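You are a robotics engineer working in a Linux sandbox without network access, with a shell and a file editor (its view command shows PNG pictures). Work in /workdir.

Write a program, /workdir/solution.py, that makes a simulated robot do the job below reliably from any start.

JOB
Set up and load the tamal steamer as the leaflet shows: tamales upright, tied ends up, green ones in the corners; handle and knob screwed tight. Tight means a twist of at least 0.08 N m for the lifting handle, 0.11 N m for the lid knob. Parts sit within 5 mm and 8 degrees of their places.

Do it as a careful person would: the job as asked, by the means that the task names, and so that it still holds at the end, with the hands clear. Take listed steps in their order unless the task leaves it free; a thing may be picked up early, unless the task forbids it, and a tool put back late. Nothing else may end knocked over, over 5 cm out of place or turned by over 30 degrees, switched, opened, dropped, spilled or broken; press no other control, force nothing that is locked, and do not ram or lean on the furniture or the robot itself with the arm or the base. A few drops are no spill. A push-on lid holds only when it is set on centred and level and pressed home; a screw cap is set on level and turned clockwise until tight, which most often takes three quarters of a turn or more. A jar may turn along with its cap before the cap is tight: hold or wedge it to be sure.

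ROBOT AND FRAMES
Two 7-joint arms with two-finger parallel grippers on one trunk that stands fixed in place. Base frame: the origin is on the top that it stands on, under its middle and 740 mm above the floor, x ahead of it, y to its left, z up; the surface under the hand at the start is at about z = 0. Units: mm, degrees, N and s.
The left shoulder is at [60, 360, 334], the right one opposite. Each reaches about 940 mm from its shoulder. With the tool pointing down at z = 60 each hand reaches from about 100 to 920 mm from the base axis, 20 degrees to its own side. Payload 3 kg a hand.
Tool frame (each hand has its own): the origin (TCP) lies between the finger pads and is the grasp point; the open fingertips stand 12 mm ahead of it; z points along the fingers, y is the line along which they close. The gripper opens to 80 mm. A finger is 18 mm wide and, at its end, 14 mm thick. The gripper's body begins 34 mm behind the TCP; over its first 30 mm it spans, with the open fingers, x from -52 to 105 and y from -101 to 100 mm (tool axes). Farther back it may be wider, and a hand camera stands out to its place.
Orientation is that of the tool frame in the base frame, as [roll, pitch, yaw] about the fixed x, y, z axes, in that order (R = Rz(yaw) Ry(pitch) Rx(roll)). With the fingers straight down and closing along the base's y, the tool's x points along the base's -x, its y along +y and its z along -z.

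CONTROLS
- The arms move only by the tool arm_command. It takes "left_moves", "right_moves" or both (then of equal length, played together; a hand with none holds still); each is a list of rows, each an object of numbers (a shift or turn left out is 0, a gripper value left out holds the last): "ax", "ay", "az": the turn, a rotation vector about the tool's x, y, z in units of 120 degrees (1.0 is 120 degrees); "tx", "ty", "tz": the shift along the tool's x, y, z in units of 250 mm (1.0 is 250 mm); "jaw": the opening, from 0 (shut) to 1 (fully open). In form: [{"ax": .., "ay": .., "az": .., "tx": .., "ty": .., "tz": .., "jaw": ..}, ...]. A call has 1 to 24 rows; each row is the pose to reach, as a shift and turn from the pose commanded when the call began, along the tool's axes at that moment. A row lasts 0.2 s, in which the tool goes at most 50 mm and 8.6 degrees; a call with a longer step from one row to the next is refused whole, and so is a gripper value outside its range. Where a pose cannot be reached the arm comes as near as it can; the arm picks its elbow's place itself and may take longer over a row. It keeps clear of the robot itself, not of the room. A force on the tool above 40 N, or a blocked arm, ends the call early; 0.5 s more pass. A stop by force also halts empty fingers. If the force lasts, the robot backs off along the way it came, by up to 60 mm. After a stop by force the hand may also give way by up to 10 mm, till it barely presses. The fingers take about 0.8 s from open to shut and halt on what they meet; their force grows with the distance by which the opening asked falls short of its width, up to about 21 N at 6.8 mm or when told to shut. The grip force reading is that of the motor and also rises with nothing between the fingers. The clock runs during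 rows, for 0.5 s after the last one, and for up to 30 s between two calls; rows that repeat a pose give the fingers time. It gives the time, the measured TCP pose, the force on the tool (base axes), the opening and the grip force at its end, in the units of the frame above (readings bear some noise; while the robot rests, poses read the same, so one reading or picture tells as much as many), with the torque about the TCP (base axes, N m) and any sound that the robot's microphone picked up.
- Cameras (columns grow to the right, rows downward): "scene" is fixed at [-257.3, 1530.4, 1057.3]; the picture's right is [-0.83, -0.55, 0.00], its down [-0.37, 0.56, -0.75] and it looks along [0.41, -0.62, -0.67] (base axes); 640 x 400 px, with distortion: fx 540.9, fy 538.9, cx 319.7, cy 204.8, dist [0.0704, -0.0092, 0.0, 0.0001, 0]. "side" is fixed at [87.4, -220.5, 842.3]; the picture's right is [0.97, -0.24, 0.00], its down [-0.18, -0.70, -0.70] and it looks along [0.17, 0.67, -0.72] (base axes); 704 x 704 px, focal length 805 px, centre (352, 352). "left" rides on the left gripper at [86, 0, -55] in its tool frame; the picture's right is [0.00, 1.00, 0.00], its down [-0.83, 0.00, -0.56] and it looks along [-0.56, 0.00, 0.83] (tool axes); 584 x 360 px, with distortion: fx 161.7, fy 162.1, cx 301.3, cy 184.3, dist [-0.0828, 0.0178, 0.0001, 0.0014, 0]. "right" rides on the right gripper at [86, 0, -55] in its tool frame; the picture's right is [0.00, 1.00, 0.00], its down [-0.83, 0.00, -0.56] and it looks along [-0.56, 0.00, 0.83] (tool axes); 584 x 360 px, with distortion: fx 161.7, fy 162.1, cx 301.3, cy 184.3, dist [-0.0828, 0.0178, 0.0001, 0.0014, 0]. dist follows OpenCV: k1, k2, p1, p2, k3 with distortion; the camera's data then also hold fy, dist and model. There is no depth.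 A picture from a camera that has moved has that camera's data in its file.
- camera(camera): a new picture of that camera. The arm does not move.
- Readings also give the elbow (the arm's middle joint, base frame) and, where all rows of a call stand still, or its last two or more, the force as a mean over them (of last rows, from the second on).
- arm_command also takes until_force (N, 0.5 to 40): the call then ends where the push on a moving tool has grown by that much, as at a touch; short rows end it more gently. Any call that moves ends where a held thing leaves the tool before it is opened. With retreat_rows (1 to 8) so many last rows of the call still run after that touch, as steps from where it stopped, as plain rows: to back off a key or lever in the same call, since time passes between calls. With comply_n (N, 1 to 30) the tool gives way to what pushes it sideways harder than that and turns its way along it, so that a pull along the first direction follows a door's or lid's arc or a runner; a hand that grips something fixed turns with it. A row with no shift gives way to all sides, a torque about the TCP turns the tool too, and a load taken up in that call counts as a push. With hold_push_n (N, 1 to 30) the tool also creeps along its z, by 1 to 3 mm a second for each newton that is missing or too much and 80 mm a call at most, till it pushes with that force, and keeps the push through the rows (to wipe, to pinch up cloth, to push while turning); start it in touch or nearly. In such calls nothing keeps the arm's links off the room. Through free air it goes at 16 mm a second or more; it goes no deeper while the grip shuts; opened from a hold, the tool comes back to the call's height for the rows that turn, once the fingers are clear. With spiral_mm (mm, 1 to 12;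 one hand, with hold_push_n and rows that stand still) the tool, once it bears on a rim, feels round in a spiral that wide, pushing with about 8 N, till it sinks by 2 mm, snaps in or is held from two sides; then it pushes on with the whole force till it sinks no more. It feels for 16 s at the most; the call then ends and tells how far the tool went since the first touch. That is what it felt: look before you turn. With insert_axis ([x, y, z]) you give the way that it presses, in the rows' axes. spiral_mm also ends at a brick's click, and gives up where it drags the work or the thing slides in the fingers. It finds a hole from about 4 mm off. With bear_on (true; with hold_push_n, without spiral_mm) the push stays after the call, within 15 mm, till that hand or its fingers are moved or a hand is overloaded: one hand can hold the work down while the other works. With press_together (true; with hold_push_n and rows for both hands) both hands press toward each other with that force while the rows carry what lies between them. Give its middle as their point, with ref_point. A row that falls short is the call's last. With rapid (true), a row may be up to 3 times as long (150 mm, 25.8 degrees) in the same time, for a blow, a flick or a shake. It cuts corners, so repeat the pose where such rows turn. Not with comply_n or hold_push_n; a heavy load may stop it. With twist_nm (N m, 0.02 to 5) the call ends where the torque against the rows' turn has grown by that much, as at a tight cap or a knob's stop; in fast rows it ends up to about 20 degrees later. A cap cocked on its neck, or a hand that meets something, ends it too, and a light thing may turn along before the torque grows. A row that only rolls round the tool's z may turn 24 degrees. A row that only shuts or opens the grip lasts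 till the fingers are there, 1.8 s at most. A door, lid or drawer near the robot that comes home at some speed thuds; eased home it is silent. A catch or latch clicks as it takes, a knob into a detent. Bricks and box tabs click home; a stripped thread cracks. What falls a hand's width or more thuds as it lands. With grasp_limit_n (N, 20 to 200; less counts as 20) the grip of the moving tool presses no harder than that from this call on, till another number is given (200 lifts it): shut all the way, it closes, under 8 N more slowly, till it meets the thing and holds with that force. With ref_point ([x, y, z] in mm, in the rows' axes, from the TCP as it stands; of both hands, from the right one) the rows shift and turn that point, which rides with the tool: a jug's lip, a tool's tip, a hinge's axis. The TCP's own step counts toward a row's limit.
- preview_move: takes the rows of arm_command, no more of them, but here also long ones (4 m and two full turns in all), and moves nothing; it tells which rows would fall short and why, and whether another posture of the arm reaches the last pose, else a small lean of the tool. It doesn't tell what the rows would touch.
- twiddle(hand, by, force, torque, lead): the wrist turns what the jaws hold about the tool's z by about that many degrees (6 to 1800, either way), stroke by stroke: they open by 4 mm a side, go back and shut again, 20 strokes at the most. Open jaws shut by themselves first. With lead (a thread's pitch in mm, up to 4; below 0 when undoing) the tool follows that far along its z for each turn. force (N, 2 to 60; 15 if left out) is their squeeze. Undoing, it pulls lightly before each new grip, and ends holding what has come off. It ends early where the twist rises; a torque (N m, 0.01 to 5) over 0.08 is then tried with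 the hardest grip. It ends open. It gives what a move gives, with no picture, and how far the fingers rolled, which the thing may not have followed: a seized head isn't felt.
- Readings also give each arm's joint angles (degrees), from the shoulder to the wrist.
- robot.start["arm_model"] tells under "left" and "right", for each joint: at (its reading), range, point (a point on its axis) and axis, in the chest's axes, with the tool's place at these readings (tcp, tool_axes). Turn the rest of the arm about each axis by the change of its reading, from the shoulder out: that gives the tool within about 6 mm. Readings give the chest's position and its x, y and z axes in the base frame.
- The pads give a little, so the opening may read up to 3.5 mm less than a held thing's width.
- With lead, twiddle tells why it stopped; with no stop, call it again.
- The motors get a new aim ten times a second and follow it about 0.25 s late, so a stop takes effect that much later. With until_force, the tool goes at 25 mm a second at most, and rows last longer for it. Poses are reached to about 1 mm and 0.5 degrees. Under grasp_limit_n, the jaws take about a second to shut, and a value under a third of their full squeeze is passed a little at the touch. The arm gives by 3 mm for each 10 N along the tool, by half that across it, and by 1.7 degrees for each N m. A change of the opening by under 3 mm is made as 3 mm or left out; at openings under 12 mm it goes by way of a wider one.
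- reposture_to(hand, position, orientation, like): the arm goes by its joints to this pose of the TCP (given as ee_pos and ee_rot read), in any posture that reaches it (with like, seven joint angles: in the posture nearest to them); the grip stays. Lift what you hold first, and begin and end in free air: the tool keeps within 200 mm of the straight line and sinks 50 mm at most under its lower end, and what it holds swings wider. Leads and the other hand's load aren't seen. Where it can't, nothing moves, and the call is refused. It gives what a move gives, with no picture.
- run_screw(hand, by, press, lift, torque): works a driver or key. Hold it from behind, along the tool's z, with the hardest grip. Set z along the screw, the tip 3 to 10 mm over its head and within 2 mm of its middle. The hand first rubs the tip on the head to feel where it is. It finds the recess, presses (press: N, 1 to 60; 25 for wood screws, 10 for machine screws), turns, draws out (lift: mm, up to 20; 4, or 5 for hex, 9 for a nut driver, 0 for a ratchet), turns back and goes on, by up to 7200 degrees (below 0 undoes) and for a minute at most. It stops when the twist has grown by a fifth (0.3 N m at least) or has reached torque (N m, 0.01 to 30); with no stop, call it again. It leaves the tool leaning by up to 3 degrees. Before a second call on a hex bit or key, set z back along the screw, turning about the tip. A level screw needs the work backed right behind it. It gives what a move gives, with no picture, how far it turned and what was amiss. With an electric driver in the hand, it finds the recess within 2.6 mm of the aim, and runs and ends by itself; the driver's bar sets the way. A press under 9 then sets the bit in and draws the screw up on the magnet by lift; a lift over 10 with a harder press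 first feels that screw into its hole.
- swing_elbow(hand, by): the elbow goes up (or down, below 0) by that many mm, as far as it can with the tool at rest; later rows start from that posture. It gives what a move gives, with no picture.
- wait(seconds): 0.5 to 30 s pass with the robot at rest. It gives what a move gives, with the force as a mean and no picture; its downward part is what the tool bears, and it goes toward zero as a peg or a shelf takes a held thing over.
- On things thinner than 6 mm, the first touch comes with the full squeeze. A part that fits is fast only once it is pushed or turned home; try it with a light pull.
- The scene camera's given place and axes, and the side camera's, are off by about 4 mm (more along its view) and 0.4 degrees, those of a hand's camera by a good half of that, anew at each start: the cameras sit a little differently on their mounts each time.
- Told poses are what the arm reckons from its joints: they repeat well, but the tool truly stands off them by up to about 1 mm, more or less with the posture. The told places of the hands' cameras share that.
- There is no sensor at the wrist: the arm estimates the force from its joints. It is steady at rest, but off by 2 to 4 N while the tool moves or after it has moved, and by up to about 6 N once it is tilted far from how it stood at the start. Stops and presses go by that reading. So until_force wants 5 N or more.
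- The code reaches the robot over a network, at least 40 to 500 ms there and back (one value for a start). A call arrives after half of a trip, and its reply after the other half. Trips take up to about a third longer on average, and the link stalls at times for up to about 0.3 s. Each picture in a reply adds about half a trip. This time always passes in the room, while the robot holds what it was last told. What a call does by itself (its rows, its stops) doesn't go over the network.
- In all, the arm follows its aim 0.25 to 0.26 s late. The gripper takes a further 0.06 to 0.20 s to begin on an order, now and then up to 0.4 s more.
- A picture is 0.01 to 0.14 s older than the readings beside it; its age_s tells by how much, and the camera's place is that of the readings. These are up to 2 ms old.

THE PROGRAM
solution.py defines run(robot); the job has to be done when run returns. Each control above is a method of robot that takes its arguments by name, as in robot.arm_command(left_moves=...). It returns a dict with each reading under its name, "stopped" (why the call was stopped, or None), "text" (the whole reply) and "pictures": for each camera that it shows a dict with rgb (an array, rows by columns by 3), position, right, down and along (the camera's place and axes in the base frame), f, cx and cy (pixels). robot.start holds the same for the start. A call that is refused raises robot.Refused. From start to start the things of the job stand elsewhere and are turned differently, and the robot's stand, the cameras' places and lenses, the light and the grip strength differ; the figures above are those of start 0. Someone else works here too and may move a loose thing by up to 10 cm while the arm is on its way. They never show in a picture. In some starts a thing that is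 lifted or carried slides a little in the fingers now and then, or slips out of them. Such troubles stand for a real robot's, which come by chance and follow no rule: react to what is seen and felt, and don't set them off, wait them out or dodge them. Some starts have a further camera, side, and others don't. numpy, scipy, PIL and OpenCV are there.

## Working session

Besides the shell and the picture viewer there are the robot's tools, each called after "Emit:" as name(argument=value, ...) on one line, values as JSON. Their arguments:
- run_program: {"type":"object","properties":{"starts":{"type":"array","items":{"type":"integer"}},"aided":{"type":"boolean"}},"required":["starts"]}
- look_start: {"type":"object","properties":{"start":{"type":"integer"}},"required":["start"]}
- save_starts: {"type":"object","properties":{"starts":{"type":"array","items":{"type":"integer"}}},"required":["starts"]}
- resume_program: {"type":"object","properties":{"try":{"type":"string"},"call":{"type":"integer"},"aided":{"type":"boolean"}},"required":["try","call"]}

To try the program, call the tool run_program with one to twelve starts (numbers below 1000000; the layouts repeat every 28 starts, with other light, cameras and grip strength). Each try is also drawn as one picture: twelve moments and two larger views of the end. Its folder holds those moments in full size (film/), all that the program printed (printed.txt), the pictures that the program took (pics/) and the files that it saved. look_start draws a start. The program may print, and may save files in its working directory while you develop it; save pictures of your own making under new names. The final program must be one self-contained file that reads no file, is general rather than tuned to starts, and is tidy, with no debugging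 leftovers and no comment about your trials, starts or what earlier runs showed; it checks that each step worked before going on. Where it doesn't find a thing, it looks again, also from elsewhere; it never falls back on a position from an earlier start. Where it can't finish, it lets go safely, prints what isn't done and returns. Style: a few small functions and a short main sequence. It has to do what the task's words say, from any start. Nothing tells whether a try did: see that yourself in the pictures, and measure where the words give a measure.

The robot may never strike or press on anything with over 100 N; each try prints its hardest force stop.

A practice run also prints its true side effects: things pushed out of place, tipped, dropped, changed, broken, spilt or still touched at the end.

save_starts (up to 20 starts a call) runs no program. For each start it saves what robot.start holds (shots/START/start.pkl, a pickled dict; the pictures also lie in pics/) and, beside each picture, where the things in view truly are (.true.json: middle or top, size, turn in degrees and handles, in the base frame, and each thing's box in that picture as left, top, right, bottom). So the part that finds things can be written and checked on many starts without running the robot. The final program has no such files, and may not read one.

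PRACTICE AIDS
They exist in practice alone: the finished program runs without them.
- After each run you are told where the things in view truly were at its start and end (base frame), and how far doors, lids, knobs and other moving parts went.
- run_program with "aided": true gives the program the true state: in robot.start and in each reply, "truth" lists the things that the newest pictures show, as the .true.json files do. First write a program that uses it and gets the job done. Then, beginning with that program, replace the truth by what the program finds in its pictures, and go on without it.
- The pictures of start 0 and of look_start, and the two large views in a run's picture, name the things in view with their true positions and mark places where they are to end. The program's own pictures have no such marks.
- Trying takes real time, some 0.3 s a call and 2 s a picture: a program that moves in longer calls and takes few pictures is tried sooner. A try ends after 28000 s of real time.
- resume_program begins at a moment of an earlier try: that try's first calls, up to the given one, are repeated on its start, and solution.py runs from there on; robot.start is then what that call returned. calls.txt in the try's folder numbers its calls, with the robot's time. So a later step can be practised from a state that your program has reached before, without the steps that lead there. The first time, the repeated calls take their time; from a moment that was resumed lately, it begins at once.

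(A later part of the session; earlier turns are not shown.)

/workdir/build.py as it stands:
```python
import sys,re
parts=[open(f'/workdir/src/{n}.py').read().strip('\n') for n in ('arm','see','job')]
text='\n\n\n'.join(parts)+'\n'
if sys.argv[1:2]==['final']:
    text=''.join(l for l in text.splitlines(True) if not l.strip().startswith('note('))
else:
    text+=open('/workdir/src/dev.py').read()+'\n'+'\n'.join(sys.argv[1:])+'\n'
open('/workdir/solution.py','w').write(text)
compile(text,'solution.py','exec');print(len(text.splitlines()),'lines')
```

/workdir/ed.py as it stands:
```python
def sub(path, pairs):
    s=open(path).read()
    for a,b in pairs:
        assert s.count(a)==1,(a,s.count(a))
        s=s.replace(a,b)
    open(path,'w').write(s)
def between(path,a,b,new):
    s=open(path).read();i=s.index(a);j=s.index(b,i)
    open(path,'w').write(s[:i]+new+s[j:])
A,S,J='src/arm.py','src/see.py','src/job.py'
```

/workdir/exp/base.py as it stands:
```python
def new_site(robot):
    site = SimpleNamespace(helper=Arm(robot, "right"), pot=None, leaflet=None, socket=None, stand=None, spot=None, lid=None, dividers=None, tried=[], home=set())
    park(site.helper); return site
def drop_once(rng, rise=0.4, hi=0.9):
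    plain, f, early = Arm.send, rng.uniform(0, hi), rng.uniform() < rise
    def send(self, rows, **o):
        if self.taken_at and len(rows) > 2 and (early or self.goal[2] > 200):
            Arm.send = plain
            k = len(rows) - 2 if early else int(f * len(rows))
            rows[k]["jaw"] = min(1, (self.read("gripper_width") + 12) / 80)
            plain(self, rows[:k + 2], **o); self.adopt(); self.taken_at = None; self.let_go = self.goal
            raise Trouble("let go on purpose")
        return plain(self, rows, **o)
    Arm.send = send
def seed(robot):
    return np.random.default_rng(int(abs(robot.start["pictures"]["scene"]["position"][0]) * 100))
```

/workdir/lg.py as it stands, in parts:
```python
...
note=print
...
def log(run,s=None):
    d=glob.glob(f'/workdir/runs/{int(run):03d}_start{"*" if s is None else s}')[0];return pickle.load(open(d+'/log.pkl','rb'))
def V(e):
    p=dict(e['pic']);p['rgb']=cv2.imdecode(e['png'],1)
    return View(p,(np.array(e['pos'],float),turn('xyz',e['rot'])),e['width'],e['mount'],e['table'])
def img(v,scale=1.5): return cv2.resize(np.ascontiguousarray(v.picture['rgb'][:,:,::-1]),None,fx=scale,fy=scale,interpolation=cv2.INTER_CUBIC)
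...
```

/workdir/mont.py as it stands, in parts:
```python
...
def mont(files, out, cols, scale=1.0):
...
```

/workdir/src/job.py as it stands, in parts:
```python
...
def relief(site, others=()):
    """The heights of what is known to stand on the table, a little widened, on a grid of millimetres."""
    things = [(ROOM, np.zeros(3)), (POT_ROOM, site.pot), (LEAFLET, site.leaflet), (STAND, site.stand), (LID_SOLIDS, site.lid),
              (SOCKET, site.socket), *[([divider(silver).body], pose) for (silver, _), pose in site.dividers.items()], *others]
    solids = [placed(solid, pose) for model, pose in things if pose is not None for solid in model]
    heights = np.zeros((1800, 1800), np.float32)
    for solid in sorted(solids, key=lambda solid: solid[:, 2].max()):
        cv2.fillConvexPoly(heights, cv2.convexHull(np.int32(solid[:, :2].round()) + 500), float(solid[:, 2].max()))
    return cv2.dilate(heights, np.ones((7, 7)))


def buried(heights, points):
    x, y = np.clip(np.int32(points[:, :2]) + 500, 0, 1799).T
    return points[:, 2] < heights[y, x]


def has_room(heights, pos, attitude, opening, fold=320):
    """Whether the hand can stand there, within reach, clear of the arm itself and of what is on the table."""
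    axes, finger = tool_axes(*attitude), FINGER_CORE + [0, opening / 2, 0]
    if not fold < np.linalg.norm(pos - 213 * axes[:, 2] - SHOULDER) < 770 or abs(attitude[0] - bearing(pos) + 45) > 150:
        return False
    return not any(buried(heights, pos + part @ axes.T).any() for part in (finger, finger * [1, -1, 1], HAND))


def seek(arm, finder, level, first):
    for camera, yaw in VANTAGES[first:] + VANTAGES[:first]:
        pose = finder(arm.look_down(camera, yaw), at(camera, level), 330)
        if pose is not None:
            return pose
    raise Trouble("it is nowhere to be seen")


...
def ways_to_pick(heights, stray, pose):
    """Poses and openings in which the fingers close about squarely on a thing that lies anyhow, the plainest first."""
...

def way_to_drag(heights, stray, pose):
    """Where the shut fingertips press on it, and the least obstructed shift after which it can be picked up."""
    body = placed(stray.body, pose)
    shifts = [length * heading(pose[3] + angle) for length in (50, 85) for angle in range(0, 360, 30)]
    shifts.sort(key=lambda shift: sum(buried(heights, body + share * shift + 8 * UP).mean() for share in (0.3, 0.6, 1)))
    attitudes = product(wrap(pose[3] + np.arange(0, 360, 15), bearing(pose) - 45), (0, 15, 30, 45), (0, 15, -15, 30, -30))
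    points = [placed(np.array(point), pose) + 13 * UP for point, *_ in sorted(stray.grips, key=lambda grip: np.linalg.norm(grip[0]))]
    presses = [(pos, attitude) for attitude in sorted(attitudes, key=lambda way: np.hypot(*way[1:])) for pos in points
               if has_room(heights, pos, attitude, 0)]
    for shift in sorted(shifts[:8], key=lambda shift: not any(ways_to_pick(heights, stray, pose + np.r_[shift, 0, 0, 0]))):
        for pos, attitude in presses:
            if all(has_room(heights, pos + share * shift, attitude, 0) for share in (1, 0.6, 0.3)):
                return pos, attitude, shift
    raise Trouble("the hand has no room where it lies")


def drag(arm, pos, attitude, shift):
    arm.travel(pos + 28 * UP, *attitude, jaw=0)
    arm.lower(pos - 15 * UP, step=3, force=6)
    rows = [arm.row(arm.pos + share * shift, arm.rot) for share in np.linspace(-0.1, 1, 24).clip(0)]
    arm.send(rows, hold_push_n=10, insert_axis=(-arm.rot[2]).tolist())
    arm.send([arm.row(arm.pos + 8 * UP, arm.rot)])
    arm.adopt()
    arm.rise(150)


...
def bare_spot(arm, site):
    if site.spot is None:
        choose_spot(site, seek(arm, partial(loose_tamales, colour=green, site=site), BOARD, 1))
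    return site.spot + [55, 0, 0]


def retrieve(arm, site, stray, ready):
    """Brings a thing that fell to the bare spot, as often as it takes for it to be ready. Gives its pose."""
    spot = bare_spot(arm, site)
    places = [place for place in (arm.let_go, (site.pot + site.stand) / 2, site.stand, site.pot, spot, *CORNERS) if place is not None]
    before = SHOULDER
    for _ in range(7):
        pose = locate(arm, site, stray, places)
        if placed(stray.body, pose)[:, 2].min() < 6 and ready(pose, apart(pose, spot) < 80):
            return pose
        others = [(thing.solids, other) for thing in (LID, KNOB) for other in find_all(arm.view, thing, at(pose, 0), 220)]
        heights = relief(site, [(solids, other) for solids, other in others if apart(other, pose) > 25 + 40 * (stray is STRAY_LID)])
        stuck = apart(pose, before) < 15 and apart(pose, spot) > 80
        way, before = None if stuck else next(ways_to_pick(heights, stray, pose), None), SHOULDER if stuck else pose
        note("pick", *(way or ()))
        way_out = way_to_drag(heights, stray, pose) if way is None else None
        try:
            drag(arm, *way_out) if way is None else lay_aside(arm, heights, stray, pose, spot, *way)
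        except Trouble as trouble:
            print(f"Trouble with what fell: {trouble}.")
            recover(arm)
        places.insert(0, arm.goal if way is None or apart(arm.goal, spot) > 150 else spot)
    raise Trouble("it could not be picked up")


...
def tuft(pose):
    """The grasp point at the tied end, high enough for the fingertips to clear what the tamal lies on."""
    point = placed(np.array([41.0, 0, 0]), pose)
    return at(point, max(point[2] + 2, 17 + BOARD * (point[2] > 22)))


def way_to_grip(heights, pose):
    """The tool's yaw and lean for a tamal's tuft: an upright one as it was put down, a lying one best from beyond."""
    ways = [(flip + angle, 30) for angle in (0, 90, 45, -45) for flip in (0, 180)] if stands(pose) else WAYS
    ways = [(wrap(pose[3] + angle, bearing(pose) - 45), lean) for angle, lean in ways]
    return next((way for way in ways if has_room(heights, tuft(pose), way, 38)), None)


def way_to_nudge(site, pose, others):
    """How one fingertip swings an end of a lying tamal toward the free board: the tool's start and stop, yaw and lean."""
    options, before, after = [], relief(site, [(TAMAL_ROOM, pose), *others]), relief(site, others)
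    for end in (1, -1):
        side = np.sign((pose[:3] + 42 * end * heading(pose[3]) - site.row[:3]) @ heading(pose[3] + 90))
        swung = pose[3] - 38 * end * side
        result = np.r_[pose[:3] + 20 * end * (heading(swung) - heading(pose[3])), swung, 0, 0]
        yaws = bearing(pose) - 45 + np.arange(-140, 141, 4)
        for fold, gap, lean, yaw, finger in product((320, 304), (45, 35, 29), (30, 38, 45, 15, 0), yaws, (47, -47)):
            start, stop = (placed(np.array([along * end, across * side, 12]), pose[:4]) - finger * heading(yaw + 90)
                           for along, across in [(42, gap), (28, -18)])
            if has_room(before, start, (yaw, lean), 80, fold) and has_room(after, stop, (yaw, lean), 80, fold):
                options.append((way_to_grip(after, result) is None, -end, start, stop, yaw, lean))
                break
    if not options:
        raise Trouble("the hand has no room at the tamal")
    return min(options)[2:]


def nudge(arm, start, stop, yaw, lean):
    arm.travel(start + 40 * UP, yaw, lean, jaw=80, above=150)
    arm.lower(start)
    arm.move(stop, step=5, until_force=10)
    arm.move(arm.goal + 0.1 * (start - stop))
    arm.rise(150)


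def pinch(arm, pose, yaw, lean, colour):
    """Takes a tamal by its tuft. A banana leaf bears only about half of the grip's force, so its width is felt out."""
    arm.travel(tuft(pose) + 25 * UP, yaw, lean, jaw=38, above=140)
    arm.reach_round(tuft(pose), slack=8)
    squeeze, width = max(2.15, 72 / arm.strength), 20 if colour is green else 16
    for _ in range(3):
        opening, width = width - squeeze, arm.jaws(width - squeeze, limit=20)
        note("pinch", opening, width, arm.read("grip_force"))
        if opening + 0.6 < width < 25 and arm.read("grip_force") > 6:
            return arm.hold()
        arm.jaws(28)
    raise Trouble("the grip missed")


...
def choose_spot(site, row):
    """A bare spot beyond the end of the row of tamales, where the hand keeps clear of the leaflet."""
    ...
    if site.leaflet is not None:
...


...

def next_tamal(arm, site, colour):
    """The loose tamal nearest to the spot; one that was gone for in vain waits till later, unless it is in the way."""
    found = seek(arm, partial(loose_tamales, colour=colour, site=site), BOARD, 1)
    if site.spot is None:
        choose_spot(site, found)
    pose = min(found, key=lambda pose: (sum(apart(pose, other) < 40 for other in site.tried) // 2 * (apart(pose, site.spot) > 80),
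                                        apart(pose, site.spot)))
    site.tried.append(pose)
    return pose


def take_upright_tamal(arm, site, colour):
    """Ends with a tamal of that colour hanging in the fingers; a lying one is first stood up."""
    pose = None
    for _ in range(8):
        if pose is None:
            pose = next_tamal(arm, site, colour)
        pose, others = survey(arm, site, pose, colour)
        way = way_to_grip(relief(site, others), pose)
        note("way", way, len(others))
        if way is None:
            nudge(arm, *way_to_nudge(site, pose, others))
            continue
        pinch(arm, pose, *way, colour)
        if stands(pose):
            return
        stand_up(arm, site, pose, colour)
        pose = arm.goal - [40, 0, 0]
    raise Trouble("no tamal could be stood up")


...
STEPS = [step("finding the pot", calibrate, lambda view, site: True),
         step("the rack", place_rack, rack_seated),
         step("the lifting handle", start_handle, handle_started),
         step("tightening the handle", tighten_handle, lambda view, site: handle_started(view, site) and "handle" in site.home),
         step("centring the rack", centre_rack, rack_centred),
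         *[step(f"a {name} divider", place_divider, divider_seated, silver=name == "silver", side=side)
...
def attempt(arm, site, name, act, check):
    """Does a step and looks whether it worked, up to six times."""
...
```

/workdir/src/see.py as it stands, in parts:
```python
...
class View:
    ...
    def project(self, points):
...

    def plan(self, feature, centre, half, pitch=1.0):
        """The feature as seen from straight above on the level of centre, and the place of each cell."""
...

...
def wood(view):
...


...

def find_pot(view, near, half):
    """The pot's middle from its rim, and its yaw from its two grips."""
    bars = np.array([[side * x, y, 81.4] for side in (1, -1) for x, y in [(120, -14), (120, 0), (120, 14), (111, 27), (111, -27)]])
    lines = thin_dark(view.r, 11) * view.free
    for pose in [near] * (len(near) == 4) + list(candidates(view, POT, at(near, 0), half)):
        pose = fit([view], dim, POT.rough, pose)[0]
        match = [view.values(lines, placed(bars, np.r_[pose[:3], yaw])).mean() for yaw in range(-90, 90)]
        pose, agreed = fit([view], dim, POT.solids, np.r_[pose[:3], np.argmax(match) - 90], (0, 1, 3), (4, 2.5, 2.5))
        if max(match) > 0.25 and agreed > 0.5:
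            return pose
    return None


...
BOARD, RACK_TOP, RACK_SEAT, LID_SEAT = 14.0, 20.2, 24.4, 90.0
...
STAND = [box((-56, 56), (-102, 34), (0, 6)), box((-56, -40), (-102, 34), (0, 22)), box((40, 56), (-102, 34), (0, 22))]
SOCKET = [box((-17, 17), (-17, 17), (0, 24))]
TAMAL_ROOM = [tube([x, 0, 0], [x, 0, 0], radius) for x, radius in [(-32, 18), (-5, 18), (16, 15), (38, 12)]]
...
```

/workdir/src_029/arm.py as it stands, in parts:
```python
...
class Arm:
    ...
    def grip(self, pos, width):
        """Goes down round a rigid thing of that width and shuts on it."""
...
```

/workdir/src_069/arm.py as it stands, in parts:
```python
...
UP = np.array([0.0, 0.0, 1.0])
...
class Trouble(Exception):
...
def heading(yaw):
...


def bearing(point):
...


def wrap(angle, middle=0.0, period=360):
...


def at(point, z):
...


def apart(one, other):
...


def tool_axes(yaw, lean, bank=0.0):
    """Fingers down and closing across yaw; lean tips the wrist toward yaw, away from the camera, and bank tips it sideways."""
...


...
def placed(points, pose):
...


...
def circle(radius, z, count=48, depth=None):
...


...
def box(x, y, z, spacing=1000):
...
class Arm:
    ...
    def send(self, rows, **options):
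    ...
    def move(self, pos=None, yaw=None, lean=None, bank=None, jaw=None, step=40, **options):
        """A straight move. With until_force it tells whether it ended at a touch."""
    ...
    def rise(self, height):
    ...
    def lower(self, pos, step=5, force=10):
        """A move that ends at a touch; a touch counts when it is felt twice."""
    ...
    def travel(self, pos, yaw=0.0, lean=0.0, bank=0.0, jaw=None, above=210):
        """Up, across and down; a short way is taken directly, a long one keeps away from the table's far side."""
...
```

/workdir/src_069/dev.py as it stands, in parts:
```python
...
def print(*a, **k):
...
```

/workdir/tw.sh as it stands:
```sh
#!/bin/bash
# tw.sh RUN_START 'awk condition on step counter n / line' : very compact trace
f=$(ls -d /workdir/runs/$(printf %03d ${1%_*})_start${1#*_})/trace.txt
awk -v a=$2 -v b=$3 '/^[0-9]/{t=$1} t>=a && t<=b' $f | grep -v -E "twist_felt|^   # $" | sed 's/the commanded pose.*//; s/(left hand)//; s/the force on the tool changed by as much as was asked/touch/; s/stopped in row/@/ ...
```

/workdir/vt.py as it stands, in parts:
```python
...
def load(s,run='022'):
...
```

View /workdir/v/a.png

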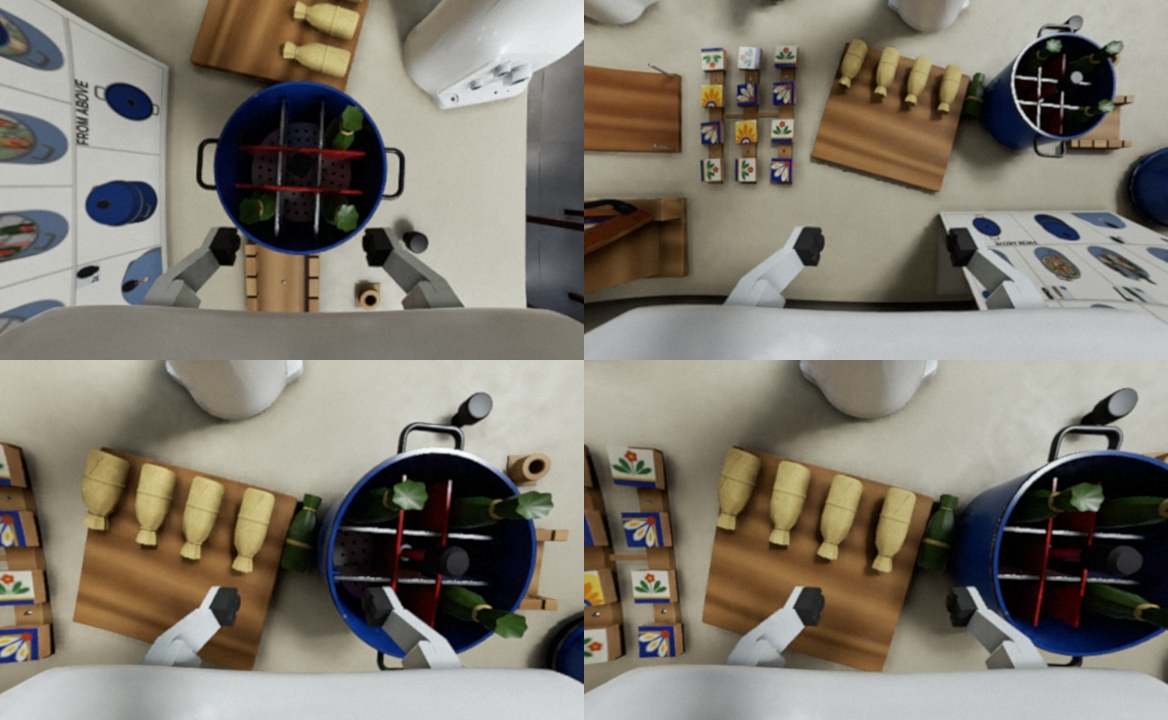

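```bash
cd /workdir; W=150 Q=1 ./tw.sh 70_135 655 676 | head -20; grep -E "# leaflet|# close.*, 0.0, -?0\.[0-9]*\]" runs/070_start135/trace.txt | head -3; cat > n1.py <<'EOF'
from lg import *
site=SimpleNamespace(pot=np.array([310,569.7,0,-3.1]),leaflet=np.array([520,420,0.]),stand=np.array([340,785,0,0.]),lid=None,socket=None,dividers={})
pose=np.array([288.9,456.6,16.9,165,0,0])
others=[(TAMAL_ROOM,np.array([288,392,28,-15,0,0.])),(TAMAL_ROOM,np.array([272,325,28,-17,0,0.]))]
H=relief(site,others);Hb=relief(site,others+[(TAMAL_ROOM,pose)])
att=list(product(range(-180,180,10),range(-30,61,10),range(-50,51,10)))
ax=heading(pose[3])
for z in (19,24,29):
  for op in (38,32):
    ok=[a for a in att if abs(tool_axes(*a)[:,1]@ax)<0.5 and has_room(H,at(tuft(pose),z),a,op,304)]
    print('grip',z,op,ok[:10])
for name,p in (('tuft end',[68,0,12]),('base end',[-68,0,12]),('tuft side',[42,-30,12]),('base side',[-42,-32,12]),('tuft side b',[42,30,16]),('base side b',[-42,32,16]),('top',[0,0,32]),('top b',[-30,0,32]),('top t',[25,0,28])):
  for op,fs in ((0,[0]),(80,[47,-47])):
    ok=[(a,f) for a in att for f in fs if has_room(Hb if 'top' not in name else H,placed(np.array(p),pose[:4])-f*tool_axes(*a)[:,1],a,op,304)]
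    print(name,op,len(ok),sorted(ok,key=lambda o:np.hypot(*o[0][1:]))[:4])
EOF
python3 n1.py
```

```text
655 l travel n12 524,88,139.5 y-90 l30 F -0,-1,0.7 w 38.4 0.0 q 36,24,1,115,-27,63,-36
656 l travel n1 524,87,115.2 y-90 l30 F -1,0,1.6 w 38.4 0.1 q 36,26,1,115,-28,61,-34
658 l lower n5 524,87,91.1 y-90 l30 F -0,-0,1.9 w 38.4 0.0 q 36,29,0,115,-28,58,-33
659 l jaws n1 524,87,91.4 y-90 l30 F -0,-0,2.6 w 20.4 15.9 q 36,29,0,115,-28,58,-33
   # pinch 17.2 20.4 15.9
661 l load_tamal n4 524,88,150.0 y-90 l30 F -0,-1,-0.2 w 20.4 16.2 q 36,23,1,115,-27,64,-36
663 l load_tamal n9 385,395,150.5 y-90 l30 F 1,-1,0.4 w 20.4 15.6 q 16,-13,-14,165,-52,43,-43
665 l travel n2 386,395,228.2 y-90 l30 F 0,-0,0.2 w 20.4 15.7 q 21,-28,-15,163,-44,58,-53
666 l travel n12 369,460,228.1 y-45 l30 F 0,-1,1.3 w 16.6 0.0 q 12,-20,-18,154,-31,69,-32 heard: thud @ 7 : the held thing left the tool; 
!! Trouble with a green tamal: it slipped out of the fingers.
668 l jaws n1 369,460,228.0 y-45 l30 F 0,-1,0.8 w 26.7 0.1 q 12,-20,-18,154,-31,69,-32
668 l recover n1 369,460,235.0 y-45 l30 F 0,-2,0.2 w 26.7 0.1 q 12,-21,-18,154,-30,70,-32
673 l travel n19 309,624,209.2 y90 l34 F 0,0,-1.3 w 80.0 0.0 q -15,-5,-41,142,16,71,26
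674 l travel n1 310,625,176.0 y90 l34 F 0,-0,-1.0 w 80.0 0.0 q -14,0,-41,142,20,68,22
   look 66
   # pot [309, 570, 0, -3]
   # tuft 0.0
676 l straighten_elbow n3 309,625,270.4 y90 l34 F 1,0,-1.1 w 80.0 0.1 q -16,-13,-39,139,12,79,32
   # leaflet [554.29, 376.91, 0.0]
   # close [338.69, 785.81, 0.0, -0.1]
   # close [193.14, 780.96, 0.0, 0.0]
grip 19 38 []
grip 19 32 []
grip 24 38 []
grip 24 32 []
grip 29 38 []
grip 29 32 []
tuft end 0 0 []
tuft end 80 0 []
base end 0 4 [((-20, 50, 10), 0), ((-10, 50, 20), 0), ((-40, 60, -10), 0), ((-20, 60, 10), 0)]
base end 80 119 [((-60, 0, 0), -47), ((-60, 0, 10), -47), ((90, -10, 0), 47), ((100, -10, 0), 47)]
tuft side 0 0 []
tuft side 80 0 []
base side 0 0 []
base side 80 0 []
tuft side b 0 0 []
tuft side b 80 0 []
base side b 0 13 [((70, 0, 10), 0), ((80, 0, 10), 0), ((80, -10, 10), 0), ((70, 0, 20), 0)]
base side b 80 130 [((-120, 0, 0), -47), ((-70, 0, 0), -47), ((-60, 0, 0), -47), ((60, 0, 0), 47)]
top 0 2 [((-100, 30, -20), 0), ((-100, 30, -30), 0)]
top 80 19 [((-100, 30, -10), -47), ((-90, 30, -10), -47), ((-90, 40, 0), -47), ((-80, 40, 0), -47)]
top b 0 45 [((-90, 20, -10), 0), ((-80, 20, -10), 0), ((-110, 20, -20), 0), ((-100, 20, -20), 0)]
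top b 80 126 [((-90, 20, 0), -47), ((-80, 20, 0), -47), ((-100, 20, -10), -47), ((-90, 20, -10), -47)]
top t 0 0 []
top t 80 0 []
```

```bash
cd /workdir; cat > /tmp/p.py <<'EOF'
from ed import *
between(J,'def way_to_drag(heights, stray, pose):','def drag(arm,','''def ways_out(heights, stray, pose):
    """The points to press on, and the least obstructed shifts, first those after which it can be picked up."""
    body = placed(stray.body, pose)
    shifts = [length * heading(pose[3] + angle) for length in (50, 85) for angle in range(0, 360, 30)]
    shifts.sort(key=lambda shift: sum(buried(heights, body + share * shift + 8 * UP).mean() for share in (0.3, 0.6, 1)))
    points = [placed(np.array(point), pose) + 13 * UP for point, *_ in sorted(stray.grips, key=lambda grip: np.linalg.norm(grip[0]))]
    return points, sorted(shifts[:8], key=lambda shift: not any(ways_to_pick(heights, stray, pose + np.r_[shift, 0, 0, 0])))


def way_to_drag(heights, pose, points, shifts):
    """Where and how the shut fingertips press on a thing, and the first of the shifts for which the hand has room."""
    attitudes = product(wrap(pose[3] + np.arange(0, 360, 15), bearing(pose) - 45), (0, 15, 30, 45), (0, 15, -15, 30, -30))
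    presses = [(pos, attitude) for attitude in sorted(attitudes, key=lambda way: np.hypot(*way[1:])) for pos in points
               if has_room(heights, pos, attitude, 0)]
    for shift, (pos, attitude) in product(shifts, presses):
        if all(has_room(heights, pos + share * shift, attitude, 0) for share in (1, 0.6, 0.3)):
            return pos, attitude, shift
    raise Trouble("the hand has no room where it lies")


''')
sub(J,[('def drag(arm, pos, attitude, shift):','def drag(arm, pos, attitude, shift, press=10):'),
('arm.send(rows, hold_push_n=10, insert_axis','arm.send(rows, hold_push_n=press, insert_axis'),
('way_out = way_to_drag(heights, stray, pose) if way is None else None','way_out = way_to_drag(heights, pose, *ways_out(heights, stray, pose)) if way is None else None'),
('''    if not options:
        raise Trouble("the hand has no room at the tamal")
    return min(options)[2:]
''','''    return min(options)[2:] if options else None
'''),
('''def pinch(arm, pose, yaw, lean, colour):''','''def make_room(arm, site, pose, others):
    """Swings a tamal round that can't be gripped as it lies, or else draws it out lengthways."""
    way = way_to_nudge(site, pose, others)
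    if way is not None:
        return nudge(arm, *way)
    points = [placed(np.array([along, 0, 28]), pose) for along in (-8, -20, -30, 5)]
    out = heading(pose[3]) * np.sign((site.spot - pose[:3]) @ heading(pose[3]))
    way = way_to_drag(relief(site, others), pose, points, [85 * out, 50 * out, -50 * out])
    note("draw", *way)
    drag(arm, *way, press=6)


def pinch(arm, pose, yaw, lean, colour):'''),
('''            nudge(arm, *way_to_nudge(site, pose, others))
''','''            make_room(arm, site, pose, others)
''')])
EOF
PYTHONPATH=. python3 /tmp/p.py; grep -n "" runs/070_start135/calls.txt | awk -F'[ :]+' '{print}' | sed -n '395,412p' | cut -c1-100; python3 - <<'EOF'
from lg import *
L=log(70,135);print(L[-1]['mount'].tolist(),L[-1]['table'].tolist())
EOF
grep -m3 -A3 "== a green" runs/070_start135/trace.txt | head -5; grep "# survey" runs/070_start135/trace.txt | head -3; grep -m2 "jaws<take" runs/070_start135/trace.txt | cut -c1-120;  grep "jaws<take" runs/070_start135/trace.txt | tail -1| cut -c1-120
```

```text
395:395 683.9 s arm_command
396:396 684.1 s camera
397:397 685.8 s arm_command
398:398 686.0 s camera
399:399 688.8 s arm_command
400:400 690.1 s arm_command
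401:401 693.3 s arm_command
402:402 694.2 s arm_command
403:403 694.4 s camera
404:404 695.5 s arm_command
405:405 698.7 s arm_command
406:406 698.9 s camera
407:407 702.5 s arm_command
408:408 702.6 s camera
409:409 704.2 s arm_command
410:410 704.4 s camera
411:411 706.9 s arm_command
412:412 708.2 s arm_command
[0.38213946491457434, 2.6341935847484295, 1.0186981213176582, 0.051765030824948904, -0.09008832121355329, 0.05836701527883805] [194.0, 191.0, 176.0]
== a green tamal {'colour': 'green', 'cell': (-45.5, 45.5), 'axis': 0}
386 l straighten_elbow<look_down n3 295.7,607.2,269.5 y90 l34 F 1.6,0.1,-1.6 T -0.36 w 79.6 0.0 q -93,-17,36,142,25,84,19
392 l travel<look_down n13 520.6,259.5,267.2 y0 l34 F 0.2,-0.7,0.8 T -0.24 w 79.6 0.1 q -2,12,12,111,4,91,10
   look 35
--
   # survey [366.4, 160.6, 29.68, -11.47, 2.77, 0.0]
   # survey [523.33, 87.3, 48.34, -90.0, -90.0, 0.0]
   # survey [383.87, 224.31, 29.27, -16.89, 0.99, 0.0]
66 l jaws<take n1 261.3,929.1,99.5 y0 l-0 F 0.7,-1.4,-0.4 T -0.18 w 25.1 0.0 q -44,32,-26,115,23,38,-86
70 l jaws<take n1 262.3,927.6,54.9 y0 l-0 F 0.5,-0.1,2.1 T 0.03 w 4.8 26.1 q -47,37,-23,114,26,34,-88
369 l jaws<take n1 370.1,803.3,66.2 y-0 l0 F 1.0,-0.2,0.1 T 0.04 w 2.1 25.7 q -74,27,17,128,-18,27,-43
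```

```bash
cd /workdir; cat > exp/e26.py <<'EOF'
def _run(robot):
    arm = Arm(robot, "left"); site = SimpleNamespace(helper=None, pot=np.array([310,569.7,0,-3.1]), leaflet=np.array([554.3,376.9,0]), socket=None, stand=np.array([338.7,785.8,0,-.1]), spot=np.array([525.,86,0]), lid=None, dividers={}, tried=[], home=set())
    site.row=np.array([394,258,24,-15,0,0.]); site.lane=np.array([366.4,160.6,24,-11.5,0,0])
    arm.mount=np.array([0.382,2.634,1.019,0.0518,-0.090,0.058]); arm.table=np.array([194.,191,176]); arm.strength=25.7
    for k in (12, 13): print(attempt(arm, site, *STEPS[k]))
EOF
python3 build.py "$(cat exp/base.py exp/e26.py)"
```

```text
1597 lines
```

Emit:
resume_program(try="070_start135", call=403)

```text
start 135: the program ran to its end; ended at 1150 s after 273 calls; force stops 5, the hardest at 40 N; side effects: none; picture: runs/071_start135/film.png
truly, at the start (base frame, mm): tamal steamer pot middle [311.0, 566.0, 49.0], turned -92.0 degrees; steaming rack middle [264.0, 927.0, 25.0], turned -93.0 degrees; silver divider middle [340.0, 734.0, 33.0], turned 0.0 degrees; red divider middle [340.0, 802.0, 33.0], turned 0.0 degrees; silver divider middle [340.0, 700.0, 33.0], turned 0.0 degrees; red divider middle [340.0, 768.0, 33.0], turned 0.0 degrees; banana-leaf tamal middle [421.0, 356.0, 28.0], turned -108.0 degrees; banana-leaf tamal middle [404.0, 293.0, 28.0], turned -103.0 degrees; banana-leaf tamal middle [384.0, 223.0, 28.0], turned -106.0 degrees; banana-leaf tamal middle [367.0, 160.0, 28.0], turned -101.0 degrees; corn-husk tamal middle [292.0, 397.0, 28.0], turned -102.0 degrees; corn-husk tamal middle [272.0, 325.0, 28.0], turned -107.0 degrees; corn-husk tamal middle [255.0, 260.0, 28.0], turned -104.0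 degrees; corn-husk tamal middle [235.0, 189.0, 28.0], turned -109.0 degrees; domed steamer lid middle [490.0, 939.0, 34.0], turned -79.0 degrees; lifting handle middle [195.0, 780.0, 39.0], turned -90.0 degrees
truly, at the end (base frame, mm): tamal steamer pot middle [312.0, 569.0, 49.0], turned -93.0 degrees; steaming rack middle [310.0, 569.0, 29.0], turned 161.0 degrees; silver divider middle [289.0, 570.0, 51.0], turned 87.0 degrees; red divider middle [313.0, 593.0, 51.0], turned -3.0 degrees; silver divider middle [336.0, 568.0, 51.0], turned 87.0 degrees; red divider middle [311.0, 546.0, 51.0], turned -3.0 degrees; banana-leaf tamal middle [352.0, 368.0, 14.0], turned -84.0 degrees; banana-leaf tamal middle [263.0, 526.0, 73.0], turned -93.0 degrees; banana-leaf tamal middle [358.0, 612.0, 73.0], turned -93.0 degrees; banana-leaf tamal middle [268.0, 618.0, 73.0], turned -93.0 degrees; corn-husk tamal middle [226.0, 319.0, 28.0], turned -96.0 degrees; corn-husk tamal middle [221.0, 250.0, 28.0], turned -98.0 degrees; corn-husk tamal middle [214.0, 183.0, 28.0], turned -95.0 degrees; corn-husk tamal middle [263.0, 573.0, 73.0], turned -93.0 degrees; domed steamer lid middle [490.0, 939.0, 34.0], turned -79.0 degrees; lifting handle middle [310.0, 569.0, 81.0], turned -158.0 degrees
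Trouble with a green tamal: no tamal could be stood up.
Trouble with a green tamal: the fingers met something.
Trouble with a green tamal: the fingers met something.
Trouble with a green tamal: the fingers met something.
Trouble with a green tamal: the fingers met something.
Trouble with a green tamal: the fingers met something.
False
True
```

```bash
cd /workdir; grep -E "^(==|!!|   )|drag|nudge|reach_round|limit" runs/071_start135/trace.txt | grep -v travel | sed 's/the commanded pose.*//; s/(left hand)//; s/the force on the tool changed by as much as was asked/touch/; s/ q [-0-9,]*//' | head -80 | cut -c1-170
```

```text
== a green tamal {'colour': 'green', 'cell': (45.5, -45.5), 'axis': 0}
   look 0
   look 1
   # close [288.55, 456.47, 24.0, 164.92, 0.0, 0.0]
   look 2
   # survey [288.9, 456.51, 16.63, 164.98, 0.45, 0.0]
   # way None 3
   # draw [308.0, 451.38, 44.79] (np.float64(-90.0232583559109), 30, -15) [82.09, -22.03, -0.0]
717 l lower<drag n15 308.3,451.4,45.9 y-90 l30 F -0.3,0.2,1.8 T 0.08 w 0.0 18.6 stopped in row 11 : touch; 
718 l lower<drag n6 308.3,451.3,45.8 y-90 l30 F -0.5,0.9,2.1 T 0.04 w 0.0 19.5 stopped in row 2 : touch; 
724 l drag<make_room n24 390.7,429.7,45.1 y-90 l30 F -2.3,1.1,6.0 T -0.01 w 0.0 19.3
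724 l drag<make_room n1 390.1,430.1,51.4 y-90 l30 F 0.5,-0.1,2.3 T 0.09 w 0.0 19.0
726 l drag<make_room n3 389.9,430.1,150.1 y-90 l30 F -0.6,0.0,1.0 T -0.04 w 0.0 19.3
   look 3
   # close [365.23, 435.74, 24.0, 165.87, 0.0, 0.0]
   look 4
   # close [368.84, 435.23, 24.0, 165.38, 0.0, 0.0]
   look 5
   # survey [369.95, 435.17, 15.37, 165.15, 1.84, 0.0]
   # way None 3
743 l lower<nudge n8 468.2,456.7,27.2 y-103 l30 F -0.4,-0.2,1.7 T 0.15 w 80.0 0.0
746 l nudge<make_room n13 438.3,400.9,28.1 y-104 l30 F 0.4,2.8,4.1 T -0.06 w 80.0 0.1
747 l nudge<make_room n1 440.0,405.1,26.6 y-103 l30 F -1.3,-0.7,1.0 T 0.06 w 80.0 0.0
748 l nudge<make_room n4 440.2,405.2,150.3 y-103 l30 F -1.3,-0.7,1.1 T 0.11 w 80.0 0.0
   look 6
   # close [351.16, 401.65, 24.0, 163.69, 0.0, 0.0]
   look 7
   # close [350.22, 400.33, 24.0, 164.01, 0.0, 0.0]
   look 8
   # survey [351.58, 399.98, 15.55, 163.87, 1.71, 0.0]
   # way None 2
764 l lower<nudge n9 368.1,471.4,28.1 y-69 l30 F 0.9,-0.9,1.1 T -0.01 w 80.0 0.2
768 l nudge<make_room n13 364.4,419.6,27.7 y-70 l30 F -0.2,0.3,1.3 T 0.04 w 80.0 0.1 stopped in row 13 : touch; 
768 l nudge<make_room n1 364.9,425.9,26.6 y-70 l30 F -0.1,0.3,1.1 T 0.06 w 80.0 0.1
770 l nudge<make_room n4 363.8,426.5,149.8 y-69 l30 F 1.6,0.8,0.9 T -0.07 w 80.0 0.1
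   look 9
   # close [351.32, 384.49, 24.0, -183.58, 0.0, 0.0]
   look 10
   # close [351.04, 383.93, 24.0, -183.55, 0.0, 0.0]
   look 11
   # survey [352.55, 384.02, 15.57, -183.81, 2.66, 0.0]
   # way None 2
785 l lower<nudge n8 360.4,419.7,27.6 y-92 l30 F 0.3,0.1,0.8 T 0.19 w 80.0 0.1
787 l nudge<make_room n11 364.8,398.5,27.9 y-92 l30 F -0.4,0.7,0.9 T 0.14 w 80.0 0.0 stopped in row 6 : touch; 
788 l nudge<make_room n1 362.9,404.4,27.8 y-92 l30 F 0.8,-0.4,0.3 T 0.27 w 80.0 0.1
789 l nudge<make_room n4 362.6,404.5,149.7 y-92 l30 F 0.0,-0.9,-0.3 T 0.06 w 80.0 0.0
   look 12
   # close [350.31, 385.37, 24.0, -181.45, 0.0, 0.0]
   look 13
   # survey [351.84, 385.53, 14.85, -181.82, 1.8, 0.0]
   # way None 2
803 l lower<nudge n8 357.6,423.8,26.8 y-88 l30 F -1.5,-0.6,1.3 T 0.11 w 80.0 0.1
805 l nudge<make_room n11 363.4,402.1,27.2 y-88 l30 F -0.1,0.2,1.9 T 0.1 w 80.0 0.1 stopped in row 7 : touch; 
806 l nudge<make_room n1 361.9,407.0,27.2 y-88 l30 F -0.5,-0.7,0.6 T 0.06 w 80.0 0.2
807 l nudge<make_room n4 360.9,406.0,149.8 y-88 l30 F -1.0,0.0,1.2 T 0.02 w 80.0 0.0
   look 14
   # close [351.8, 383.62, 24.0, -182.0, 0.0, 0.0]
   look 15
   # survey [353.2, 383.8, 16.35, -182.26, 2.14, 0.0]
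   # way None 2
821 l lower<nudge n8 360.3,428.7,28.1 y-92 l30 F -0.3,-0.8,2.1 T -0.03 w 80.0 0.0
824 l nudge<make_room n13 367.2,394.3,29.1 y-92 l30 F -0.4,0.2,0.8 T 0.12 w 80.0 0.0 stopped in row 9 : touch; 
824 l nudge<make_room n1 364.9,401.0,29.2 y-92 l30 F -0.1,-0.7,0.3 T 0.13 w 80.0 0.1
826 l nudge<make_room n4 365.1,400.4,149.8 y-92 l30 F 1.3,-0.1,1.5 T 0.23 w 80.0 0.0
   look 16
   # close [351.26, 382.49, 24.0, -181.08, 0.0, 0.0]
   look 17
   # survey [352.9, 382.45, 14.88, -181.14, 3.29, 0.0]
   # way None 2
840 l lower<nudge n8 358.3,426.4,26.3 y-93 l30 F 0.7,-0.6,0.5 T 0.13 w 80.0 0.0
842 l nudge<make_room n13 366.1,392.7,26.4 y-93 l30 F -0.5,0.0,-0.1 T -0.01 w 80.0 0.0 stopped in row 9 : touch; 
843 l nudge<make_room n1 363.7,399.1,26.7 y-92 l30 F 0.3,-0.9,0.3 T 0.09 w 80.0 0.0
844 l nudge<make_room n4 363.7,399.6,150.4 y-93 l30 F 0.0,-0.6,1.0 T 0.11 w 80.0 0.1
   look 18
   # close [351.11, 380.42, 24.0, -180.35, 0.0, 0.0]
   look 19
   # survey [352.36, 380.36, 15.36, -180.39, 3.36, 0.0]
   # way None 2
859 l lower<nudge n9 357.8,416.9,27.5 y-89 l30 F -0.6,-0.9,0.8 T 0.27 w 80.0 0.0
861 l nudge<make_room n11 364.5,393.7,27.7 y-89 l30 F -0.4,3.2,0.6 T 0.0 w 80.0 0.0 stopped in row 7 : touch; 
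```

```bash
cd /workdir; cat > b1.py <<'EOF'
from lg import *
def find_board(view, near):
    mask, points = view.plan(wood(view) * view.free, at(near, BOARD), 330, 2.0)
    labels = cv2.connectedComponents(cv2.morphologyEx(np.uint8(mask > 0.5), cv2.MORPH_OPEN, np.ones((3, 3))))[1]
    rectangle = cv2.minAreaRect(np.float32(points[labels == np.argmax(np.bincount(labels.ravel(), labels.ravel() > 0))][:, :2]))
    return rectangle
ims=[]
for run in (68,70,59):
  for d in sorted(glob.glob(f'runs/0{run}_start*')):
    L=pickle.load(open(d+'/log.pkl','rb'));out=[]
    for e in L[:160]:
        if e['tag']=='look_down' and 'tamal' in e['step'] and abs(e['pos'][1]-260)<5 and e['pos'][2]>250:
            v=V(e);r=find_board(v,[380,260]);out.append([*r[0],*sorted(r[1])])
            if len(out)==1 and len(ims)<6:
                im=img(v,.8);c=np.c_[cv2.boxPoints(r),np.full(4,14)]
                for q in v.project(c): cv2.circle(im,tuple(np.int32(q*.8)),3,(0,0,255),-1)
                ims.append(im)
    if out: out=np.array(out);print(d[5:],len(out),out.min(0).round(),out.max(0).round())
mont(ims,'v/a.png',3)
EOF
python3 b1.py
```

```text
068_start112 10 [316. 262. 268. 290.] [320. 264. 276. 292.]
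068_start113 8 [327. 269. 269. 296.] [331. 271. 278. 299.]
068_start114 9 [314. 296. 270. 289.] [317. 298. 277. 291.]
068_start115 10 [344. 271. 269. 294.] [347. 273. 276. 298.]
068_start116 10 [322. 250. 269. 292.] [323. 251. 272. 294.]
068_start117 8 [310. 266. 268. 287.] [311. 266. 269. 288.]
068_start118 8 [312. 261. 273. 290.] [317. 264. 282. 292.]
068_start119 8 [296. 272. 271. 291.] [300. 275. 273. 292.]
068_start120 9 [341. 244. 274. 292.] [345. 246. 284. 299.]
068_start121 9 [285. 281. 270. 288.] [287. 283. 272. 290.]
068_start122 8 [317. 258. 271. 287.] [319. 259. 275. 288.]
068_start123 8 [352. 241. 268. 288.] [354. 242. 269. 290.]
070_start124 10 [333. 266. 270. 289.] [339. 268. 280. 291.]
070_start125 8 [294. 273. 271. 292.] [295. 274. 273. 295.]
070_start126 11 [332. 258. 266. 288.] [336. 258. 272. 288.]
070_start127 8 [282. 260. 269. 290.] [283. 262. 270. 291.]
070_start128 8 [319. 254. 268. 287.] [320. 255. 270. 288.]
070_start129 8 [333. 245. 274. 295.] [338. 247. 284. 296.]
070_start130 8 [320. 271. 268. 288.] [321. 272. 269. 290.]
070_start131 8 [331. 284. 271. 297.] [335. 287. 281. 302.]
070_start132 8 [323. 249. 269. 291.] [323. 250. 270. 293.]
070_start133 9 [350. 260. 267. 291.] [351. 261. 269. 294.]
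070_start134 11 [310. 284. 268. 292.] [314. 288. 276. 301.]
070_start135 9 [331. 279. 273. 294.] [336. 284. 282. 306.]
059_start100 10 [318. 254. 268. 290.] [319. 254. 269. 291.]
059_start101 8 [339. 245. 268. 289.] [341. 246. 272. 291.]
059_start102 9 [316. 271. 273. 294.] [323. 275. 285. 300.]
059_start103 9 [331. 283. 270. 294.] [334. 284. 278. 296.]
059_start104 8 [320. 247. 270. 291.] [321. 247. 271. 292.]
059_start105 9 [350. 256. 269. 294.] [350. 257. 270. 296.]
059_start106 14 [311. 282. 268. 287.] [313. 283. 274. 290.]
059_start107 8 [337. 276. 269. 291.] [338. 277. 270. 292.]
059_start108 15 [316. 256. 271. 290.] [320. 257. 279. 293.]
059_start109 8 [285. 253. 270. 287.] [289. 254. 280. 289.]
059_start110 8 [325. 264. 272. 293.] [330. 265. 281. 295.]
059_start111 9 [282. 282. 271. 293.] [288. 285. 285. 296.]
```

View /workdir/v/a.png

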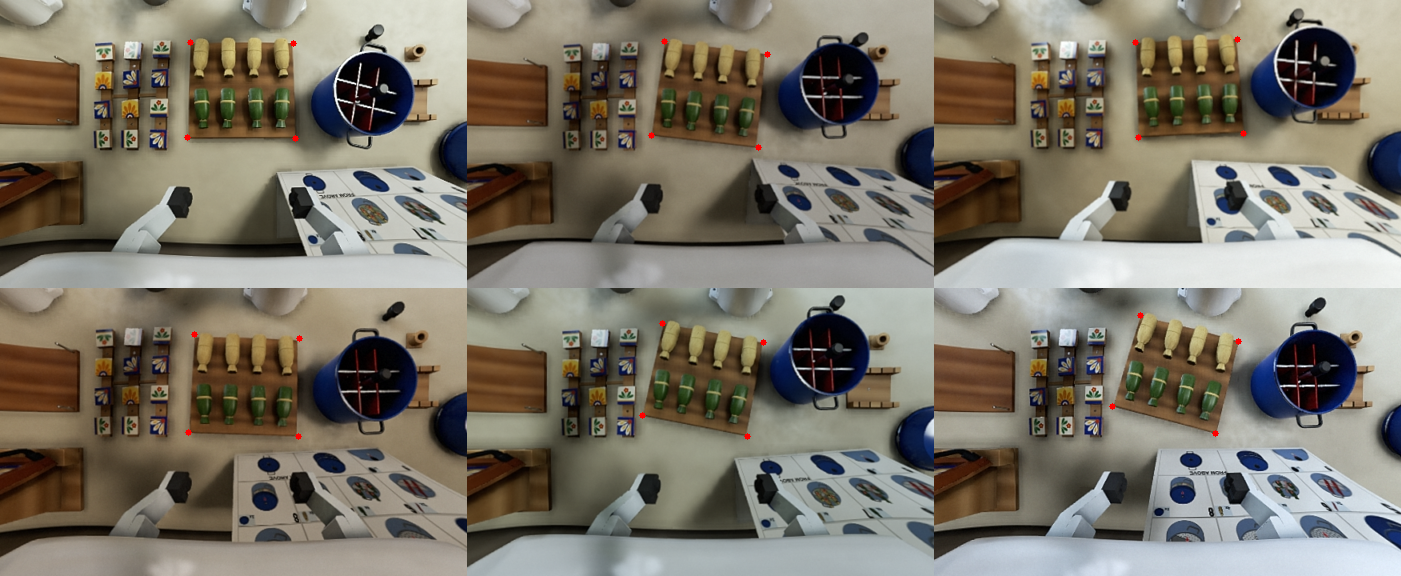

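```bash
cd /workdir; cat > /tmp/p.py <<'EOF'
from ed import *
sub(S,[('''def find_pot(view, near, half):''','''def find_board(view, near):
    """The pose of the largest wooden patch, if it has the board's size."""
    mask, points = view.plan(wood(view) * view.free, at(near, BOARD), 330, 2.0)
    labels = cv2.connectedComponents(cv2.morphologyEx(np.uint8(mask > 0.5), cv2.MORPH_OPEN, np.ones((3, 3))))[1]
    patch = points[labels == np.argmax(np.bincount(labels.ravel(), labels.ravel() > 0))]
    middle, sides, angle = cv2.minAreaRect(np.float32(patch[:, :2]))
    return np.r_[middle, 0, wrap(angle, 0, 90)] if 250 < min(sides) and max(sides) < 320 else None


def find_pot(view, near, half):'''),
('SOCKET = [box(','BOARD_ROOM = [box((-131, 131), (-141, 141), (0, BOARD))]\nSOCKET = [box(')])
between(J,'def way_to_nudge(site, pose, others):','def pinch(arm,','''def swing(arm, heights, pose, end, side):
    """One fingertip pushes an end of a lying tamal away from that side. Tells whether the hand had room for it."""
    yaws = bearing(pose) - 45 + np.arange(-140, 141, 4)
    for fold, gap, lean, yaw, finger in product((320, 304), (45, 35, 29), (30, 38, 45, 15, 0), yaws, (47, -47)):
        start, stop = (placed(np.array([along * end, across * side, 12]), pose[:4]) - finger * heading(yaw + 90)
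                       for along, across in [(42, gap), (28, -18)])
        if all(has_room(level, pos, (yaw, lean), 80, fold) for level, pos in zip(heights, (start, stop))):
            arm.travel(start + 40 * UP, yaw, lean, jaw=80, above=150)
            arm.lower(start)
            arm.move(stop, step=5, until_force=10)
            arm.move(arm.goal + 0.1 * (start - stop))
            arm.rise(150)
            return True
    return False


def draw_out(arm, heights, pose, shift):
    """The shut fingertips draw a lying tamal lengthways by its back. Tells whether the hand had room for it."""
    way = way_to_drag(heights, pose, [placed(np.array([along, 0, 28]), pose) for along in (-8, -20, -30, 5)], [shift])
    if way:
        drag(arm, *way, press=6)
    return bool(way)


def make_room(arm, site, pose, others):
    """Moves a tamal that can't be gripped as it lies to where it can, or else toward the free board."""
    before, after = relief(site, [(TAMAL_ROOM, pose), *others]), relief(site, others)
    options = [(np.r_[20 * end * (heading(pose[3] - 38 * end * side) - heading(pose[3])), -38 * end * side],
                partial(swing, arm, (before, after), pose, end, side)) for end, side in product((1, -1), repeat=2)]
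    options += [(np.r_[length * heading(pose[3]), 0], partial(draw_out, arm, after, pose, length * heading(pose[3])))
                for length in (50, -50, 85, -85)]

    def cost(option):
        result = pose + np.r_[option[0], 0, 0]
        swept = np.vstack([placed(box((-42, 42), (-7, 7), (-6, -6), 7), pose[:4] + share * option[0]) for share in (0.5, 1)])
        blocked = buried(after, swept).mean() > 0.04 + buried(after, placed(box((-42, 42), (-7, 7), (-6, -6), 7), pose[:4])).mean()
        return blocked, apart(tuft(result), site.row) * (way_to_grip(after, result) is None)

    for option in sorted(options, key=cost):
        note("make room", option[0], *cost(option))
        if not cost(option)[0] and option[1]():
            return
    raise Trouble("the hand has no room at the tamal")


''')
sub(J,[('''            return pos, attitude, shift
    raise Trouble("the hand has no room where it lies")
''','''            return pos, attitude, shift
    return None
'''),
('''        way_out = way_to_drag(heights, pose, *ways_out(heights, stray, pose)) if way is None else None
''','''        way_out = None if way else way_to_drag(heights, pose, *ways_out(heights, stray, pose))
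        if not way and not way_out:
            raise Trouble("the hand has no room where it lies")
'''),
('(SOCKET, site.socket), *[','(SOCKET, site.socket), (BOARD_ROOM, site.board), *others,\n              *['),
('site.dividers.items()], *others]','site.dividers.items()]]'),
('''    if site.spot is None:
        choose_spot(site, seek(arm, partial(loose_tamales, colour=green, site=site), BOARD, 1))
''','''    if site.spot is None:
        find_loose(arm, site, green)
'''),
('''def next_tamal(arm, site, colour):
    """The loose tamal nearest to the spot; one that was gone for in vain waits till later, unless it is in the way."""
    found = seek(arm, partial(loose_tamales, colour=colour, site=site), BOARD, 1)
    if site.spot is None:
        choose_spot(site, found)
    pose = min(found, key=lambda pose: (sum(apart(pose, other) < 40 for other in site.tried) // 2 * (apart(pose, site.spot) > 80),
                                        apart(pose, site.spot)))
''','''def find_loose(arm, site, colour):
    """The loose tamales of that colour. Notes where the board lies now."""
    found = seek(arm, partial(loose_tamales, colour=colour, site=site), BOARD, 1)
    if site.spot is None:
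        choose_spot(site, found)
    board = find_board(arm.view, site.row)
    site.board = site.board if board is None else board
    return found


def next_tamal(arm, site, colour):
    """The loose tamal nearest to the spot; one that was gone for in vain waits till later, unless it is in the way."""
    def rank(pose):
        return sum(apart(pose, other) < 40 for other in site.tried) // 2 * (apart(pose, site.spot) > 80), apart(pose, site.spot)

    pose = min(find_loose(arm, site, colour), key=rank)
'''),
('''socket=None, stand=None, spot=None, lid=None,
                           dividers=None,''','''socket=None, stand=None, spot=None, lid=None,
                           board=None, dividers=None,''')])
sub('exp/base.py',[('lid=None, dividers','lid=None, board=None, dividers')])
sub('exp/e26.py',[('lid=None, dividers','lid=None, board=None, dividers'),('(12, 13)','(12,)')])
EOF
PYTHONPATH=. python3 /tmp/p.py; python3 build.py "$(cat exp/base.py exp/e26.py)"
```

```text
1627 lines
```

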